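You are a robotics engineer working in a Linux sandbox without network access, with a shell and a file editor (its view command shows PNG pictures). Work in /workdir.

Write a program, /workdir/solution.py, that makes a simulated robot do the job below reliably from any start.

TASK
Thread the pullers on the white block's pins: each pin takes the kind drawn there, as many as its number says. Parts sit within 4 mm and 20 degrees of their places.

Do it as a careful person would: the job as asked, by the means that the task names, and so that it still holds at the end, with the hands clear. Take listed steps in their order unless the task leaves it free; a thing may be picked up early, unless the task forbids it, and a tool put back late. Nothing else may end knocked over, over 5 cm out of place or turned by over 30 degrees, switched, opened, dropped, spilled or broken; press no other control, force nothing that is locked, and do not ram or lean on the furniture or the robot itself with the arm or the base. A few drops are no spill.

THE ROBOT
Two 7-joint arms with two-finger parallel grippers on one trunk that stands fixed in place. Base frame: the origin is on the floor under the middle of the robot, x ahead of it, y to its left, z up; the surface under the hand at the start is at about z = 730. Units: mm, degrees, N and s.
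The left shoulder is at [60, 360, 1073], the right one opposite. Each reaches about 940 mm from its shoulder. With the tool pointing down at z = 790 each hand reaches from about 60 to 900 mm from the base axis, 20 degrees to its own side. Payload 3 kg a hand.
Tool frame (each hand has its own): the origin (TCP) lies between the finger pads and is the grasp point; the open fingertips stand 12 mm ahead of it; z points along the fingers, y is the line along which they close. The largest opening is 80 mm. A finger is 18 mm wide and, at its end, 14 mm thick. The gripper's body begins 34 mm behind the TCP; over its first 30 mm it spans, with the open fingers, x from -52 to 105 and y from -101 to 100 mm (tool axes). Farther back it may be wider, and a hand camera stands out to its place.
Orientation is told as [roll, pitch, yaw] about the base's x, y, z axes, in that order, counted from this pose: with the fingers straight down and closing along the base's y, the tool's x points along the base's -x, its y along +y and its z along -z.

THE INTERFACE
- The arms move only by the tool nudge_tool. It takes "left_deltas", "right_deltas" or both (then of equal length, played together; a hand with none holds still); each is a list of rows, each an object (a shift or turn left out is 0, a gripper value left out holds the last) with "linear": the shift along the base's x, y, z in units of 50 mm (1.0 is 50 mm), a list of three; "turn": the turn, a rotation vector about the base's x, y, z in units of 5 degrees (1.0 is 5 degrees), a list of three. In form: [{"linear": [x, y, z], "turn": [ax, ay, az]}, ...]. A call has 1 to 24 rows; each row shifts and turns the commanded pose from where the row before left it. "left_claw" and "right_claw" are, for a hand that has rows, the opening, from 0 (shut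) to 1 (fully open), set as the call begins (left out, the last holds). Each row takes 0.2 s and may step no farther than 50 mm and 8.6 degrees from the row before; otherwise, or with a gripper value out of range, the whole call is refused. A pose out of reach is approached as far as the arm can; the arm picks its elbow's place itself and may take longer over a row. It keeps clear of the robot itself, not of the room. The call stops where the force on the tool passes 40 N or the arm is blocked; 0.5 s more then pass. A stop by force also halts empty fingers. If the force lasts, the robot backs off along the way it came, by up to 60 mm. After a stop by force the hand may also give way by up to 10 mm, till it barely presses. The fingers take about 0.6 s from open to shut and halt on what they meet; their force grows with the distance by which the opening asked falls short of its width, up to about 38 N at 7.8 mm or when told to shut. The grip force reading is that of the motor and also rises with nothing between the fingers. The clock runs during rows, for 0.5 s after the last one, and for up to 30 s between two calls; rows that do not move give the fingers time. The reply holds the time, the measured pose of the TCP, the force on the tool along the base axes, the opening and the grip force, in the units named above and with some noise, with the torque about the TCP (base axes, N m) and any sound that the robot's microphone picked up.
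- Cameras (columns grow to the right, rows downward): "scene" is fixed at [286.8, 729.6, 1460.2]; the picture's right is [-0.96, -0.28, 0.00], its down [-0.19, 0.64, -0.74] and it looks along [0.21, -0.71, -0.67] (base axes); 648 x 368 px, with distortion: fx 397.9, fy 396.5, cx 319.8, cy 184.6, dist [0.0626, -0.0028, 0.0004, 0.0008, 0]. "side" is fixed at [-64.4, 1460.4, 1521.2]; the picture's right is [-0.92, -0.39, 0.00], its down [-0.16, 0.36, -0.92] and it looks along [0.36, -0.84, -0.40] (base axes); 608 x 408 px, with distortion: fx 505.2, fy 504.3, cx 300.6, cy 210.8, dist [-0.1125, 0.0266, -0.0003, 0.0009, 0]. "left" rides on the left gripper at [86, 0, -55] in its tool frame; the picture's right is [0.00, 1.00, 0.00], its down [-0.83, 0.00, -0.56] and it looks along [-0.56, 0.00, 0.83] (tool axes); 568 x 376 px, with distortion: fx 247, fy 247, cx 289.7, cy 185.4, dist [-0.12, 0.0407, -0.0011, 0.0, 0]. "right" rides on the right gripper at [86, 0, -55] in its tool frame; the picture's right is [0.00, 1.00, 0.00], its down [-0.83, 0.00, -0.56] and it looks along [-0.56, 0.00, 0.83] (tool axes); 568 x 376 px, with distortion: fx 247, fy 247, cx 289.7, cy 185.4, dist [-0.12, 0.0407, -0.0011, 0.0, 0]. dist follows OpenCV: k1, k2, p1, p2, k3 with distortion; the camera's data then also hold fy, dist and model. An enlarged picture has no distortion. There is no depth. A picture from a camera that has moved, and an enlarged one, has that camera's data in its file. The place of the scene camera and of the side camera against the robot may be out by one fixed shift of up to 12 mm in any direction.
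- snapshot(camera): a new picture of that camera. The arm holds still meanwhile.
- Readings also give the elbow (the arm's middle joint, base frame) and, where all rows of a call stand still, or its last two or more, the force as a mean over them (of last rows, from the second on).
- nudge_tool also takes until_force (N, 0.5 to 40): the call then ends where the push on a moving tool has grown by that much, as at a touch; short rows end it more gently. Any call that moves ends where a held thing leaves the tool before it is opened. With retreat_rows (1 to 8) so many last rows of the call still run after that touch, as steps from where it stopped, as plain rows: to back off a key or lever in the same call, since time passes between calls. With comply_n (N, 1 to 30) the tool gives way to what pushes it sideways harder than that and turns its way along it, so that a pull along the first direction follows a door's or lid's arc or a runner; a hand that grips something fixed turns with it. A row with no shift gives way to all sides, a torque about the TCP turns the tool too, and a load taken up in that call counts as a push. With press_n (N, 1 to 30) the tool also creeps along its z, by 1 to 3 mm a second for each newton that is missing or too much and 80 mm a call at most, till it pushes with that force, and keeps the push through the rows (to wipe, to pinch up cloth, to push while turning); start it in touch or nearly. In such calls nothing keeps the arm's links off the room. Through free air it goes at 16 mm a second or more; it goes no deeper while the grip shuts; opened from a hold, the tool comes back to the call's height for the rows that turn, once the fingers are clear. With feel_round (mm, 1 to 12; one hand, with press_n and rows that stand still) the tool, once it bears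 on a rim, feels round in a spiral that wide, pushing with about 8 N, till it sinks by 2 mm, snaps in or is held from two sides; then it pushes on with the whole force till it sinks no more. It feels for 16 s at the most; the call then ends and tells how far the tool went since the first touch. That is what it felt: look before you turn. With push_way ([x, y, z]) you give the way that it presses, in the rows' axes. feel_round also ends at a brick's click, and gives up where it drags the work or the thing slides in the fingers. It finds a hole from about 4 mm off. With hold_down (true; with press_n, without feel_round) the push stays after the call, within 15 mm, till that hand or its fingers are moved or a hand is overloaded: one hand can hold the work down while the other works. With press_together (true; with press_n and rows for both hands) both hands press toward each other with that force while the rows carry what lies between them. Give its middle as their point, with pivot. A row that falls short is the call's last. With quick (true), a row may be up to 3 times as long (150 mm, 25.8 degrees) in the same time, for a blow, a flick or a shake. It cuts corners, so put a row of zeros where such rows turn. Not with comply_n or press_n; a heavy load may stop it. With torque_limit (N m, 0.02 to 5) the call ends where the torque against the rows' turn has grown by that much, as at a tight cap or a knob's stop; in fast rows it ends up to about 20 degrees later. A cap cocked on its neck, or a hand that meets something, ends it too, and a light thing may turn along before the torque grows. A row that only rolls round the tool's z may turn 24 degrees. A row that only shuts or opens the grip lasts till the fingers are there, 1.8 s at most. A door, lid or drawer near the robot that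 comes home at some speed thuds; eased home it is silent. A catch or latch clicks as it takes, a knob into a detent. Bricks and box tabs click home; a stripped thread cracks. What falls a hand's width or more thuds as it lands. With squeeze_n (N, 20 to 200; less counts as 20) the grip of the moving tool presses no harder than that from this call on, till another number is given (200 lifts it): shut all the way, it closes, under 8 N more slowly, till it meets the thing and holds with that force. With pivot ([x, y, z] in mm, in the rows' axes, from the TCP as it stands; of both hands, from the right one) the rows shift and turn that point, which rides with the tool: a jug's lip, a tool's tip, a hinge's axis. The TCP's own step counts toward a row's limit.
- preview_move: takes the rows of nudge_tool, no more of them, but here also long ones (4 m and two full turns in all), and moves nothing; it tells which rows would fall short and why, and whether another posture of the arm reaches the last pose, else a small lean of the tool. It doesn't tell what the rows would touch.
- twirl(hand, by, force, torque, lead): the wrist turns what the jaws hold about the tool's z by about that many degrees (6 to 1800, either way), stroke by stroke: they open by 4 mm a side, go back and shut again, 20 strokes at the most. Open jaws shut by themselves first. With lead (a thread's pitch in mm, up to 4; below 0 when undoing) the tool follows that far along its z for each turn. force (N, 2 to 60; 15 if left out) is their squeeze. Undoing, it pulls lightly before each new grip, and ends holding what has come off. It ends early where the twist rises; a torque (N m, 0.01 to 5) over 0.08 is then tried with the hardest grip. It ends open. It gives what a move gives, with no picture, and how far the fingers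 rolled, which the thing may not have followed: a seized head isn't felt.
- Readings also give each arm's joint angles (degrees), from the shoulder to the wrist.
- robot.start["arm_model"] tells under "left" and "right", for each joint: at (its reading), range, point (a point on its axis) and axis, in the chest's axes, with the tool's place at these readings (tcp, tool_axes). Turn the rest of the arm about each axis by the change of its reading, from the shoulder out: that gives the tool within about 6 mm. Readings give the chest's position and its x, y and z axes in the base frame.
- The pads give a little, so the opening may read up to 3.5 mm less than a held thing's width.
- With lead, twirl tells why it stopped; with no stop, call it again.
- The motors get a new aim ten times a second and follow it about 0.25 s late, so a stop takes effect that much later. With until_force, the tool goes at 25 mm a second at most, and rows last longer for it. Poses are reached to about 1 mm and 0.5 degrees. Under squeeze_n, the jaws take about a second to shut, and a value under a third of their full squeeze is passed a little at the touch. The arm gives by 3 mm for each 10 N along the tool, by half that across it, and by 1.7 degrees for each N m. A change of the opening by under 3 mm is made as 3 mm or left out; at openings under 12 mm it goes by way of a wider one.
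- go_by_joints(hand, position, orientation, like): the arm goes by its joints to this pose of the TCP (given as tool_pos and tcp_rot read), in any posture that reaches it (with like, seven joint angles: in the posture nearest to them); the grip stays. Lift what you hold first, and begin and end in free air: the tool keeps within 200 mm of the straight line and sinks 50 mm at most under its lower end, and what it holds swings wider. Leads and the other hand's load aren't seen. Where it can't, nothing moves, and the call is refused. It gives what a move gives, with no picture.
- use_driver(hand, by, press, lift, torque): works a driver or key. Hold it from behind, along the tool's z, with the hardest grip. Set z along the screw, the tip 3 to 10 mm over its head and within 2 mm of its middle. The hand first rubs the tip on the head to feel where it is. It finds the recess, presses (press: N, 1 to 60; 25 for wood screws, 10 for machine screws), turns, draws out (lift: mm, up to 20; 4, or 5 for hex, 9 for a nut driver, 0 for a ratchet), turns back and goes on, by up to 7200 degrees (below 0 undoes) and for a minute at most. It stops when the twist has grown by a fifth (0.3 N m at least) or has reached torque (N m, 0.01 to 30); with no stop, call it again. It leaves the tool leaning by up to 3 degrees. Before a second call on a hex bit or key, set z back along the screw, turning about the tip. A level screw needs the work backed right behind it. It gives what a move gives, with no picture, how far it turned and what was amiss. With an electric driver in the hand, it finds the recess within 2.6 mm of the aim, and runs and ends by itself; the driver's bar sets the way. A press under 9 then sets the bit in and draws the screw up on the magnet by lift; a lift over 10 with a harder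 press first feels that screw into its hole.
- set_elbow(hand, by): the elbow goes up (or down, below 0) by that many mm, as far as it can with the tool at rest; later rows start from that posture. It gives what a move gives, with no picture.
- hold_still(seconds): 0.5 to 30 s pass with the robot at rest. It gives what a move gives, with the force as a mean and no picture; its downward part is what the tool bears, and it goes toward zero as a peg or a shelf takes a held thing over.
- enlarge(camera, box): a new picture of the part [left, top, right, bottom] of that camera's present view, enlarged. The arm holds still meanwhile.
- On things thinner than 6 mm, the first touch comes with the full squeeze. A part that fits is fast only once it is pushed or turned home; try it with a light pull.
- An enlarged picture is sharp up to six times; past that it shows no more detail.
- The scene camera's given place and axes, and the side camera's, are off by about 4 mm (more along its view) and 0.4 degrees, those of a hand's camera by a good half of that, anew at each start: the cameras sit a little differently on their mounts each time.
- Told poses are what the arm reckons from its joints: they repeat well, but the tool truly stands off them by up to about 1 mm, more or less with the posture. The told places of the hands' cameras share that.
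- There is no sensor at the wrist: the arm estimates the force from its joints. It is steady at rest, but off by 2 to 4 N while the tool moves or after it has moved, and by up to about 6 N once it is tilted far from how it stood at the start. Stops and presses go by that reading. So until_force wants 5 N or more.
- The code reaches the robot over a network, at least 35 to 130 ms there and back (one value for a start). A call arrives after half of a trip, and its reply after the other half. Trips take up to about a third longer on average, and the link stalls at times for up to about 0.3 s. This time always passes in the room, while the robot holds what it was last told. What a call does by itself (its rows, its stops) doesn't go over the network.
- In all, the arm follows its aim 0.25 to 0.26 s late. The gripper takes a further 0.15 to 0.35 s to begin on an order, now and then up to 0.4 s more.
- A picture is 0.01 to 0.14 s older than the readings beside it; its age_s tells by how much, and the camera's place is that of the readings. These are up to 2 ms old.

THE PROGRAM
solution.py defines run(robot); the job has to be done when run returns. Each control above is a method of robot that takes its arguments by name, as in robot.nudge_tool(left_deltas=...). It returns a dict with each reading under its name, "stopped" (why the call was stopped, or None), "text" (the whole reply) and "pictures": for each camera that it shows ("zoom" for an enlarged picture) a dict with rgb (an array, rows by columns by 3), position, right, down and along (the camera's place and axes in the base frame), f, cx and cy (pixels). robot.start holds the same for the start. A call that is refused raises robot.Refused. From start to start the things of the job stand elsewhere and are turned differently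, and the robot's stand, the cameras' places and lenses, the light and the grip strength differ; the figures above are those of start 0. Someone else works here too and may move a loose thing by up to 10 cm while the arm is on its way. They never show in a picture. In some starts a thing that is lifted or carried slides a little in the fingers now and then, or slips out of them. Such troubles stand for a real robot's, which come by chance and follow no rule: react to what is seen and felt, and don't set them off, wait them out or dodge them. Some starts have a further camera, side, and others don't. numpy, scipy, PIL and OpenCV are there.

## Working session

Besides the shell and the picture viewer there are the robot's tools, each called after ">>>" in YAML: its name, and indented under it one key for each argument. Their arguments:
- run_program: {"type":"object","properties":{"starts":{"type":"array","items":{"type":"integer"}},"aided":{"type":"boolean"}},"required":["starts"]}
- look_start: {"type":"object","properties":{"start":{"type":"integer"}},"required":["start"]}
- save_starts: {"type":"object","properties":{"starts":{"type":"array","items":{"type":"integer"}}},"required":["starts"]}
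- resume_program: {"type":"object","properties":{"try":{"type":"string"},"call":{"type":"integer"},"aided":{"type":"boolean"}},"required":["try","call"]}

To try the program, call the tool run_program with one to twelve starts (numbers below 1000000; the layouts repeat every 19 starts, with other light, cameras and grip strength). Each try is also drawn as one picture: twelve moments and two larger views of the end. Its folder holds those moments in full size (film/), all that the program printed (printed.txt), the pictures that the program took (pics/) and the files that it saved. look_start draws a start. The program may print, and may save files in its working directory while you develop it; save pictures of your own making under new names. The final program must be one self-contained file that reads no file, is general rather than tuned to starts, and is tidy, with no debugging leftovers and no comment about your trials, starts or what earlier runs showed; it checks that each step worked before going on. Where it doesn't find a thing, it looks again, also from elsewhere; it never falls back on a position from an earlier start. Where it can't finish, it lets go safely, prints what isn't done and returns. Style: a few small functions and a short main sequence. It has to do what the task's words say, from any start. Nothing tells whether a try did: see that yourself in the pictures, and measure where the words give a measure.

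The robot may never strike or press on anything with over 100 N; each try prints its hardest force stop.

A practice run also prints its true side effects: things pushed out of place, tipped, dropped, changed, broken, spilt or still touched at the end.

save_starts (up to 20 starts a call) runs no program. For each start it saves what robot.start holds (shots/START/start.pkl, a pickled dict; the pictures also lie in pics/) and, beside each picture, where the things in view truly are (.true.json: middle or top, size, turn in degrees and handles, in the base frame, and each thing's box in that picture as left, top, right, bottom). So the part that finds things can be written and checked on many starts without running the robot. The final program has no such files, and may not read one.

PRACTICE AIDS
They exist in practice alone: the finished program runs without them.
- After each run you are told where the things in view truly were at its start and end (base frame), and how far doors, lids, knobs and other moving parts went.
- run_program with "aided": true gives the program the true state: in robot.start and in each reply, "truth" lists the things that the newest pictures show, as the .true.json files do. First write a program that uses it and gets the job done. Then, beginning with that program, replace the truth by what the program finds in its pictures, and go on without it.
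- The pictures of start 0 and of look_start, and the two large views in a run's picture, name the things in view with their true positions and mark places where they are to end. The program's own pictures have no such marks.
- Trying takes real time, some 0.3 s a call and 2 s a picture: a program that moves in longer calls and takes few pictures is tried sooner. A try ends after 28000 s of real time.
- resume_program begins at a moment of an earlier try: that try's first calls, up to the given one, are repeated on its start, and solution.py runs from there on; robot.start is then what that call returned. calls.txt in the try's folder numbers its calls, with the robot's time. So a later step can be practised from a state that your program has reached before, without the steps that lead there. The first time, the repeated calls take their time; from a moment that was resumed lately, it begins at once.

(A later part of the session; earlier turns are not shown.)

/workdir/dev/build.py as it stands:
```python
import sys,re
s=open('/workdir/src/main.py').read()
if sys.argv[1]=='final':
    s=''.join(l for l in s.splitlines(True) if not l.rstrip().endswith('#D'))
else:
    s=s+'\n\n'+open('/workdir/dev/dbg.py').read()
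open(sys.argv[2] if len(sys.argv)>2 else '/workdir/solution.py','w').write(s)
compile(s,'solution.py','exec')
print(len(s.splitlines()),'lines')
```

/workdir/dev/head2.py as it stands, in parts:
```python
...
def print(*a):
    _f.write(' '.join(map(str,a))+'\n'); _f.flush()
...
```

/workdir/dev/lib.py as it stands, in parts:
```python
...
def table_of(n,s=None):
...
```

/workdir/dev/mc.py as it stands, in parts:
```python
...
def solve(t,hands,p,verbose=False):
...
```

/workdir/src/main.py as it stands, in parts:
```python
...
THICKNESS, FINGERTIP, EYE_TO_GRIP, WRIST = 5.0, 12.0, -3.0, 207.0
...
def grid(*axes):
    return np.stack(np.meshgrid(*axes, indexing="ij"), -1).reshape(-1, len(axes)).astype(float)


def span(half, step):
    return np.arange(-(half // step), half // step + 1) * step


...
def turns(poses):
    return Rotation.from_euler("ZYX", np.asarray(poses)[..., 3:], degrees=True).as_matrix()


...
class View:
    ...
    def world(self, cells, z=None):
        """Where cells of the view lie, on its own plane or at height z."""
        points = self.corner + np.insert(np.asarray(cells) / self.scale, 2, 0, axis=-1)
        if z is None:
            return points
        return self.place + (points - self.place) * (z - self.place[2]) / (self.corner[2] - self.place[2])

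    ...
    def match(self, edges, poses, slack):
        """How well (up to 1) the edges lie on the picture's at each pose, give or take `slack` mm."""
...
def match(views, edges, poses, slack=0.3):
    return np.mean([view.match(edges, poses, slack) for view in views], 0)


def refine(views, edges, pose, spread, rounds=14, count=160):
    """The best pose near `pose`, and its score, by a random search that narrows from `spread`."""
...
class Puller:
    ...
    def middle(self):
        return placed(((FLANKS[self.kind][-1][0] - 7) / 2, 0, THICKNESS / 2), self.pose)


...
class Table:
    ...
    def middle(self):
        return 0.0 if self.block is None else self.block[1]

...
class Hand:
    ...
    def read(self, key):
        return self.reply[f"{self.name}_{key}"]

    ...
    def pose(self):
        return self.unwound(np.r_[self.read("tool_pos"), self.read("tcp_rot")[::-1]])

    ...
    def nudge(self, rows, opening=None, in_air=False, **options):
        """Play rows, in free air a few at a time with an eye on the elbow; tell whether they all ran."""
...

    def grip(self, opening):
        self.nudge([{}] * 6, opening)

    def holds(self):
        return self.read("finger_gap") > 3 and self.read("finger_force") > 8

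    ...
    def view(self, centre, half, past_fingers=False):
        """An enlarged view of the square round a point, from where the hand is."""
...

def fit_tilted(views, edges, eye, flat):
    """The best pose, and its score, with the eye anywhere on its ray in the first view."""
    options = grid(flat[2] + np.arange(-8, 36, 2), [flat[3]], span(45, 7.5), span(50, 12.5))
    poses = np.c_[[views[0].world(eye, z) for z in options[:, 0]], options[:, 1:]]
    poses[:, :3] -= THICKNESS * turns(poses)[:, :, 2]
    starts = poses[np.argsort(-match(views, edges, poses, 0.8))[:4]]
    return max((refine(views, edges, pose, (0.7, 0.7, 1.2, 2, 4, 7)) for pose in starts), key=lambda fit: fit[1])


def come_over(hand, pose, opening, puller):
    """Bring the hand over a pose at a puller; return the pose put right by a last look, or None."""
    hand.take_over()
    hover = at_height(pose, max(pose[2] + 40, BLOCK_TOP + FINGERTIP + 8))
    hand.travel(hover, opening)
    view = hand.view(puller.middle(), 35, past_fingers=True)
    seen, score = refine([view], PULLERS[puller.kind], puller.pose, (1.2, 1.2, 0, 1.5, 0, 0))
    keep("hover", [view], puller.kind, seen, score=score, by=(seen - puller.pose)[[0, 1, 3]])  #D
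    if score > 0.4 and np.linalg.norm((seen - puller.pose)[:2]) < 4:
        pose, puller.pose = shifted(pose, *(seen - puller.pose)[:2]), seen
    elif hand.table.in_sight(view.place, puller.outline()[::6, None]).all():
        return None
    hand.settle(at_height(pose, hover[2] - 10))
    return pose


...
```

```bash
cd /workdir && python3 - <<'E'
s=open('src/main.py').read()
a=s.index('def fit_tilted('); b=s.index('def come_over(')
new='''def fit_tilted(views, edges, eye, flat):
    """The best pose, and its score, with the eye anywhere on its ray in the first view."""
    starts = []
    for roll in span(50, 25):
        options = grid(flat[2] + np.arange(-8, 36, 2), flat[3] + span(4, 4), span(45, 7.5), roll + span(8, 8))
        poses = np.c_[[views[0].world(eye, z) for z in options[:, 0]], options[:, 1:]]
        poses[:, :3] -= THICKNESS * turns(poses)[:, :, 2]
        starts += list(poses[np.argsort(-match(views, edges, poses, 0.8))[:2]])
    return max((refine(views, edges, pose, (1, 1, 1.2, 2, 4, 7)) for pose in starts), key=lambda fit: fit[1])


'''
open('src/main.py','w').write(s[:a]+new+s[b:])
E
for s in 17 18 1 2 5; do echo == $s; grep -v "elbow\|   found\|pin " runs/016_start$s/out.txt | grep -B3 -A3 "missing\|TOUCHED\|limit\|SLID\|PICK FAILED\|left [1-9]" | cut -c1-200; done
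```

```text
== 17
   6    9.3   #0 block None [588.4 24.4 0.0 0.0 0.0 0.0] score 0.55 card [785.3 -3.2 0.0 0.9 0.0 0.0] card_score 0.65
  22   33.6 calibrated right 5 [0.5 1.0 4.3] [-0.9 0.3 0.4] 0.37 0.50 [587.8 24.1 -0.0]
  43   69.7 calibrated left 5 [1.2 1.6 0.0] [-1.8 1.0 1.3] 0.40 0.22 [589.1 24.1 0.3]
  45   72.3   #1 pins None [590.3 24.9 0.0 0.2 0.0 0.0]
  96  151.6 board [554.8 24.4 0.0 -0.0 0.0 0.0] [-35.5 -0.5 0.0 -0.3 0.0 0.0] 0.07 card [-2.2 -3.1 0.0 -0.2 0.0 0.0] 0.06
  96  151.6   #2 survey None None found 20
--
 363  560.3   #48 above ribbed [595.9 303.0 743.0 209.1 0.0 0.0] score 0.83 ground 0.00
 363  560.3    grasp left [598.5 304.4 755.0 -150.9 0.0 0.0] 13.96 21.96 9.05 direct
 368  568.0   #49 hover ribbed [595.3 302.1 743.0 208.8 0.0 0.0] score 0.81 by [-0.6 -0.9 -0.3]
 372  574.6    TOUCHED [-0.5 -0.8 0.2 0.2 -0.4 -0.2] [-0.2, -1.6, 0.2]
 374  577.6    shut 12.60 13.96 39.80 [-0.4 -0.8 1.2 0.2 -0.4 -0.3]
 378  582.6   #50 digit None [532.2 132.5 784.0 -90.0 0.0 0.0] marks [([1.5, 0.0], 229, 3, 3)]
 379  582.6   #51 held ribbed [4.5 0.9 -13.2 -0.4 0.4 0.3] score 0.40 by [2.2 1.4 0.1] prior [2.2 -0.4 -13.2 -0.5 0.4 0.3] name left gap 12.60
--
 665  993.9   #105 above long [417.2 -369.6 743.0 13.7 0.0 0.0] score 0.76 ground 0.00
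 665  993.9    DRAG [432.7 -365.9 760.0 100.0 0.0 0.0] [60.0 0.0 0.0]
 667  998.0   #106 hover long [417.3 -370.3 743.0 13.9 0.0 0.0] score 0.86 by [0.1 -0.7 0.2]
 671 1005.1     ! nudge_tool stopped in row 9 (right hand): the force on the tool passed its limit at 40 N (the readings are from after the stop); the commanded pose is now the measured one [444.2, -3
 671 1005.1    drag stopped [11.0 -0.5 1.2 -0.1 0.0 0.2] stopped in row 9 (right hand): the force on the tool passed its limit at 40 N (the reading
 672 1008.6     ! nudge_tool stopped in row 13 (right hand): the force on the tool passed its limit at 40 N (the readings are from after the stop); the commanded pose is now the measured one [468.8, -
 672 1008.6    drag stopped [35.6 -0.2 0.1 -0.1 0.1 0.0] stopped in row 13 (right hand): the force on the tool passed its limit at 40 N (the readin
 673 1011.1     ! nudge_tool stopped in row 10 (right hand): the force on the tool passed its limit at 40 N (the readings are from after the stop); the commanded pose is now the measured one [481.5, -
 673 1011.1    drag stopped [48.3 -0.5 0.2 0.0 0.1 0.0] stopped in row 10 (right hand): the force on the tool passed its limit at 40 N (the readin
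 673 1011.1    dragged [0.4 0.4 0.0 -0.1 -0.1 0.1] [48.3 -0.5 0.2 0.0 0.1 0.0] [-0.5, -0.2, 1.5]
 674 1012.6 FETCH long [485.5 -365.9 745.5] try 3 right
 677 1015.1   #107 above long [461.7 -370.4 743.0 13.6 0.0 0.0] score 0.78 ground 0.00
--
 860 1294.6    threading [-0.0 -0.4 -0.2 0.3 -0.2 0.2] [0.5, -0.5, -1.8] 12.60 
 863 1298.5   #140 seated long [649.7 131.4 789.0 -89.0 0.0 0.0] score 0.63 off [-0.1 -1.1 0.5]
 868 1304.6   #141 follow None [591.2 25.2 0.0 0.3 0.0 0.0] score 0.64 by [0.9 0.3 0.1]
 871 1308.0   #142 end None None left 1
 873 1310.8   #143 end None None left 1
 916 1377.5   #144 survey None None found 1
 916 1377.5 FETCH ribbed [651.5 12.3 786.3] try 1 left
 919 1386.2   #145 missing ribbed [653.0 -1.7 784.0 90.6 -0.7 -33.4]
 923 1391.3   #146 follow None [591.1 25.3 0.0 0.2 0.0 0.0] score 0.68 by [0.8 0.4 -0.0]
 925 1393.6   #147 around None None found False
 929 1398.7   #148 follow None [591.1 25.4 0.0 0.3 0.0 0.0] score 0.67 by [0.8 0.5 0.1]
== 18
   7    8.8   #0 block None [588.4 22.3 0.0 -0.0 0.0 0.0] score 0.69 card [781.7 13.4 0.0 1.7 0.0 0.0] card_score 0.57
  24   32.9 calibrated right 5 [0.9 1.3 1.1] [1.1 -0.3 2.0] 0.34 0.52 [587.8 22.7 -0.0]
  46   66.2 calibrated left 5 [1.1 2.2 -2.4] [-0.3 -0.8 0.1] 0.35 0.50 [589.3 22.4 -0.0]
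  48   68.6   #1 pins None [590.4 25.3 0.0 0.0 0.0 0.0]
 100  147.9 board [555.6 24.9 0.0 -0.1 0.0 0.0] [-34.9 -0.4 0.0 -0.1 0.0 0.0] 0.07 card [-0.1 -1.8 0.0 0.4 0.0 0.0] 0.06
 100  147.9   #2 survey None None found 22
 100  147.9 FETCH long [645.4 26.8 800.0] try 1 left
 104  162.2   #3 missing long [645.4 47.5 799.0 270.7 4.1 5.0]
 107  166.2   #4 follow None [590.8 24.8 0.0 -0.0 0.0 0.0] score 0.73 by [0.4 -0.5 -0.0]
 109  167.8   #5 around None None found False
 109  167.8 FETCH ribbed [455.1 -412.7 734.3] try 1 right
--
 321  483.3    threading [0.7 -0.1 0.1 0.1 0.2 0.1] [1.1, -0.2, 3.4] 12.80 
 324  487.3   #48 seated ribbed [533.9 40.7 789.0 -90.0 0.0 0.0] score 0.47 off [0.9 0.2 -0.0]
 324  487.3 FETCH teardrop [310.7 301.8 731.3] try 1 left
 327  490.8   #49 missing teardrop [318.4 291.1 730.0 120.2 3.8 -31.0]
 332  497.4   #50 follow None [590.4 25.1 0.0 -0.0 0.0 0.0] score 0.68 by [-0.1 -0.2 -0.0]
 335  503.0   #51 around None None found False
 335  503.0 FETCH teardrop [517.5 276.0 745.0] try 1 left
== 1
   6    8.0   #0 block None [540.5 -124.4 0.0 0.0 0.0 0.0] score 0.60 card [731.4 -112.4 0.0 -2.7 0.0 0.0] card_score 0.64
  18   30.2 calibrated right 5 [0.5 -1.9 3.8] [2.7 0.3 0.4] 0.26 0.46 [539.9 -125.1 0.2]
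  42   66.8 calibrated left 5 [1.3 -0.6 0.2] [1.0 0.6 -0.0] 0.23 0.14 [540.8 -124.0 0.2]
  44   69.3   #1 pins None [541.1 -124.2 0.0 0.2 0.0 0.0]
  97  146.6 board [505.9 -123.7 0.0 0.0 0.0 0.0] [-35.2 0.5 0.0 -0.2 0.0 0.0] 0.07 card [-1.4 4.8 0.0 -0.3 0.0 0.0] 0.06
  97  146.6   #2 survey None None found 20
--
 143  224.7    threading [-0.1 0.1 0.0 -0.1 -0.4 0.1] [0.2, 0.1, -0.3] 13.00 d): the force on the tool changed by as mu
 146  228.4   #12 seated ribbed [482.0 -199.8 789.0 -90.5 0.0 0.0] score 0.48 off [-0.1 0.1 -0.9]
 146  228.4 FETCH ribbed [663.6 -292.7 735.1] try 1 right
 150  232.4   #13 missing ribbed [676.8 -294.4 730.0 174.4 -11.0 8.5]
 157  240.3   #14 follow None [540.5 -123.1 0.0 0.2 0.0 0.0] score 0.62 by [-0.6 1.1 -0.0]
 159  242.6   #15 around None None found True
 159  242.6 FETCH ribbed [664.6 -292.1 733.2] try 2 right
--
 660 1012.6   #101 above long [430.5 -489.9 743.0 84.7 0.0 0.0] score 0.67 ground 0.00
 660 1012.6    grasp right [430.2 -492.9 755.0 264.7 0.0 0.0] 13.96 21.96 12.83 direct
 664 1020.2   #102 hover long [431.3 -490.0 743.0 84.6 0.0 0.0] score 0.71 by [0.7 -0.1 -0.1]
 669 1027.4    TOUCHED [-0.1 0.3 0.5 0.2 0.0 0.3] [0.8, 0.4, 2.4]
 671 1030.5    shut 13.00 13.96 22.90 [-0.3 0.2 1.4 0.2 0.0 0.3]
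 677 1040.0   #103 digit None [599.7 -200.5 784.0 -90.0 0.0 0.0] marks [([-1.0, 0.9], 150, 1, 1)]
 678 1040.0   #104 held long [-0.8 -0.2 -13.4 -176.7 0.0 0.3] score 0.54 by [2.0 -0.5 3.7] prior [-2.8 0.2 -13.4 179.7 0.0 0.3] name right gap 13.00
== 2
   6    9.0   #0 block None [638.0 -24.5 0.0 0.4 0.0 0.0] score 0.52 card [853.7 -41.0 0.0 7.5 0.0 0.0] card_score 0.44
  20   31.8 calibrated right 5 [-1.6 -3.0 3.4] [0.4 0.4 -0.5] 0.28 0.24 [636.7 -26.4 -0.3]
  41   65.9 calibrated left 5 [-0.4 0.3 -1.0] [1.6 -0.5 0.2] 0.32 0.48 [638.6 -24.2 0.2]
  43   68.4   #1 pins None [640.0 -25.2 0.0 0.2 0.0 0.0]
  83  130.3 board [605.7 -25.2 0.0 0.0 0.0 0.0] [-34.3 -0.0 0.0 -0.1 0.0 0.0] 0.08 card [-5.5 -2.8 0.0 0.1 0.0 0.0] 0.07
  83  130.3   #2 survey None None found 20
--
 429  648.8   #63 above teardrop [554.0 342.6 743.0 269.1 0.0 0.0] score 0.79 ground 0.00
 429  648.8    grasp left [554.0 345.6 755.0 -90.9 0.0 0.0] 13.96 21.96 7.89 direct
 431  651.0   #64 hover teardrop [554.3 342.7 743.0 268.9 0.0 0.0] score 0.84 by [0.3 0.2 -0.1]
 436  658.2    TOUCHED [0.7 -0.4 0.5 0.4 -0.2 0.3] [0.1, 0.7, 4.1]
 438  661.3    shut 12.60 13.96 35.70 [0.7 -0.7 1.7 0.4 0.3 0.5]
 442  665.8   #65 digit None [639.7 82.6 784.0 -89.0 0.0 0.0] marks [([0.9, -0.6], 225, 2, 2)]
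 443  665.8   #66 held teardrop [4.2 0.8 -13.7 -0.8 -0.3 -0.5] score 0.44 by [1.9 1.7 -0.2] prior [2.3 -0.8 -13.7 -0.6 -0.3 -0.5] name left gap 12.60
--
 486  734.6    shut 12.60 13.96 35.90 [0.5 -0.4 1.1 0.2 -0.1 -0.3]
 490  739.3   #75 digit None [640.3 -9.4 784.0 -89.9 0.0 0.0] marks [([1.2, -0.1], 147, 1, 1)]
 491  739.3   #76 held teardrop [3.4 1.3 -14.1 8.5 0.1 0.3] score 0.32 by [1.0 1.1 6.7] prior [2.4 0.2 -14.1 1.7 0.1 0.3] name left gap 12.60
 491  739.3    SLID
 491  739.3    set down [647.8 238.6 757.1 -61.7 -0.1 -0.3] [649.0 236.5 743.0 -60.0 0.0 0.0]
 496  749.3 FETCH teardrop [655.5 225.3 745.5] try 2 left
 499  752.4   #77 above teardrop [648.0 236.6 743.0 300.8 0.0 0.0] score 0.79 ground 0.00
 499  752.4    grasp left [646.5 239.2 755.0 -59.2 0.0 0.0] 13.96 21.96 7.92 direct
 501  755.4   #78 hover teardrop [648.3 236.3 743.0 300.9 0.0 0.0] score 0.83 by [0.2 -0.3 0.1]
 505  761.7     ! nudge_tool stopped in row 1 (left hand): the force on the tool passed its limit at 40 N (the readings are from after the stop); the commanded pose is now the measured one [647.2, 239
 505  761.7    shut 15.80 13.96 0.10 [0.5 0.2 0.3 -0.2 0.0 0.1]
 507  764.9    PICK FAILED
 507  764.9 FETCH teardrop [654.9 225.2 745.5] try 3 left
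 510  768.1   #79 above teardrop [648.8 236.5 743.0 300.4 0.0 0.0] score 0.80 ground 0.00
 512  770.2   #80 inspect teardrop [649.3 236.7 743.9 300.3 -0.9 0.6] score 0.69 floor 743.00 flat 0.74 off 0.66 chose flat
== 5
   7   10.5   #0 block None [588.5 -26.6 0.0 0.0 0.0 0.0] score 0.70 card [798.6 -36.4 0.0 0.6 0.0 0.0] card_score 0.57
  23   34.7 calibrated right 5 [1.1 -0.3 -1.8] [0.8 0.6 0.7] 0.47 12.32 [587.9 -26.1 0.1]
  38   59.9 calibrated right 5 [0.9 -0.6 -1.8] [1.0 0.1 0.5] 0.27 0.25 [588.1 -26.1 0.1]
  58   90.7 calibrated left 5 [-0.6 -1.9 2.8] [1.4 1.2 0.5] 0.28 0.47 [587.5 -26.9 0.1]
  60   93.3   #1 pins None [589.5 -26.1 0.0 0.2 0.0 0.0]
 114  171.9 board [554.1 -25.6 0.0 -0.1 0.0 0.0] [-35.4 0.5 0.0 -0.2 0.0 0.0] 0.07 card [-3.5 3.2 0.0 -0.4 0.0 0.0] 0.05
 114  171.9   #2 survey None None found 20
--
 449  662.5    shut 12.90 13.96 28.20 [0.7 -0.1 1.6 0.2 0.1 0.0]
 453  666.7   #64 digit None [589.1 81.7 784.0 -89.8 0.0 0.0] marks [([1.0, 0.0], 229, 2, 2)]
 454  666.7   #65 held teardrop [2.4 -0.4 -13.6 -2.8 -0.1 0.0] score 0.34 by [-0.1 0.1 -1.3] prior [2.5 -0.5 -13.6 -1.5 -0.1 0.0] name left gap 12.90
 454  666.7    SLID
 454  666.7    set down [597.0 238.4 756.6 -58.5 0.1 0.0] [597.9 236.1 743.0 -60.0 0.0 0.0]
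 459  676.2 FETCH teardrop [604.4 224.8 745.5] try 2 left
 463  679.6   #66 above teardrop [597.8 235.5 743.0 297.9 0.0 0.0] score 0.70 ground 0.00
```

```bash
cd /workdir && python3 - <<'E'
s=open('src/main.py').read()
s=s.replace("""    def grip(self, opening):
        self.nudge([{}] * 6, opening)
""","""    def grip(self, opening):
        \"\"\"Set the fingers; a stop by force halts them, and they are then told again.\"\"\"
        if not self.nudge([{}] * 6, opening):
            self.nudge([{}] * 6, opening)
""")
open('src/main.py','w').write(s)
E
for s in 15 9; do OMP_NUM_THREADS=1 timeout 280 python3 dev/mc.py 15 $s 50 > /tmp/mc$s.txt 2>&1 & done; wait; cat /tmp/mc15.txt /tmp/mc9.txt | cut -c1-200; python3 dev/build.py dev
```

```text
[818.  122.5 740.3 309.5  15.1 -17.3] None (array([828.55, 118.42, 756.86, 170.  ,   8.  ,   0.  ]), array([ 22.71, 172.51,   0.  ]))
1 2.16266143
15 [689.29  26.13] drags [43  4  2  1] ok 50 of 50
FAIL ribbed [156.83 -14.31 732.5 ] 236 drags 6 ends [162.83 -84.71]
FAIL teardrop [ 159.98 -121.82  732.5 ] 52 drags 6 ends [ 159.98 -169.82]
FAIL long [ 166.5  -157.45  732.5 ] 32 drags 6 ends [ 165.75 -104.01]
FAIL long [161.35 -25.22 732.5 ] 240 drags 6 ends [161.35 -97.22]
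9 [ 689.69 -124.6 ] drags [42  2  2  0  0  0  4] ok 46 of 50
1389 lines
```

```bash
cd /workdir && cat > /tmp/t5.py <<'E'
import sys; sys.path.insert(0,'/workdir/dev')
from mc import *
t,hands=table_of(15,9); t.clutter[:]=0; print(t.card,t.block)
for kind,x,y,yaw in (('teardrop',160,-122,52),('ribbed',157,-14,236)):
    p=Puller(kind,np.array([0,0,730,yaw,0,0.])); p.pose[:2]=t.block[:2]+(x,y)-p.middle()[:2]; t.pullers=[p]
    solve(t,hands,p,True)
E
OMP_NUM_THREADS=1 python3 /tmp/t5.py
```

```text
[ 905.8  -112.02    0.     -6.49    0.      0.  ] [ 689.69 -124.6     0.      0.08    0.      0.  ]
[ 841.69 -256.85  730.     52.      0.      0.  ] None (array([ 841.69, -256.85,  747.  ,   10.  ,    0.  ,    0.  ]), array([ -0., -12.,   0.]))
[ 841.69 -268.85  730.     52.      0.      0.  ] None (array([ 848.5 , -261.41,  747.53,   20.  ,   -4.  ,    0.  ]), array([ -0., -12.,   0.]))
[ 841.69 -280.85  730.     52.      0.      0.  ] None (array([ 854.95, -269.25,  748.  ,   20.  ,   -8.  ,    0.  ]), array([ -0., -12.,   0.]))
[ 841.69 -292.85  730.     52.      0.      0.  ] None (array([ 860.16, -276.  ,  748.  ,   10.  ,   -8.  ,    0.  ]), array([ -0., -12.,   0.]))
[ 841.69 -304.85  730.     52.      0.      0.  ] None (array([ 857.7 , -291.15,  748.  ,   10.  ,   -8.  ,    0.  ]), array([ 0., 12.,  0.]))
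[ 841.69 -292.85  730.     52.      0.      0.  ] None (array([ 852.77, -285.46,  748.  ,   10.  ,   -8.  ,    0.  ]), array([ -0., -12.,   0.]))
[ 854.52 -127.    730.    236.      0.      0.  ] None (array([ 859.44, -128.67,  749.22,  180.  ,   24.  ,    0.  ]), array([  4.66, -17.39,   0.  ]))
[ 859.18 -144.38  730.    236.      0.      0.  ] None (array([ 859.37, -147.7 ,  749.22,  180.  ,   24.  ,    0.  ]), array([ -0., -12.,   0.]))
[ 859.18 -156.38  730.    236.      0.      0.  ] None (array([ 859.37, -159.7 ,  749.22,  180.  ,   24.  ,    0.  ]), array([ -0., -12.,   0.]))
[ 859.18 -168.38  730.    236.      0.      0.  ] None (array([ 859.37, -171.7 ,  749.22,  180.  ,   24.  ,    0.  ]), array([ -0., -12.,   0.]))
[ 859.18 -180.38  730.    236.      0.      0.  ] None (array([ 859.37, -183.7 ,  749.22,  180.  ,   24.  ,    0.  ]), array([ -0., -12.,   0.]))
[ 859.18 -192.38  730.    236.      0.      0.  ] None (array([ 859.37, -195.7 ,  749.22,  180.  ,   24.  ,    0.  ]), array([ -0., -12.,   0.]))
```

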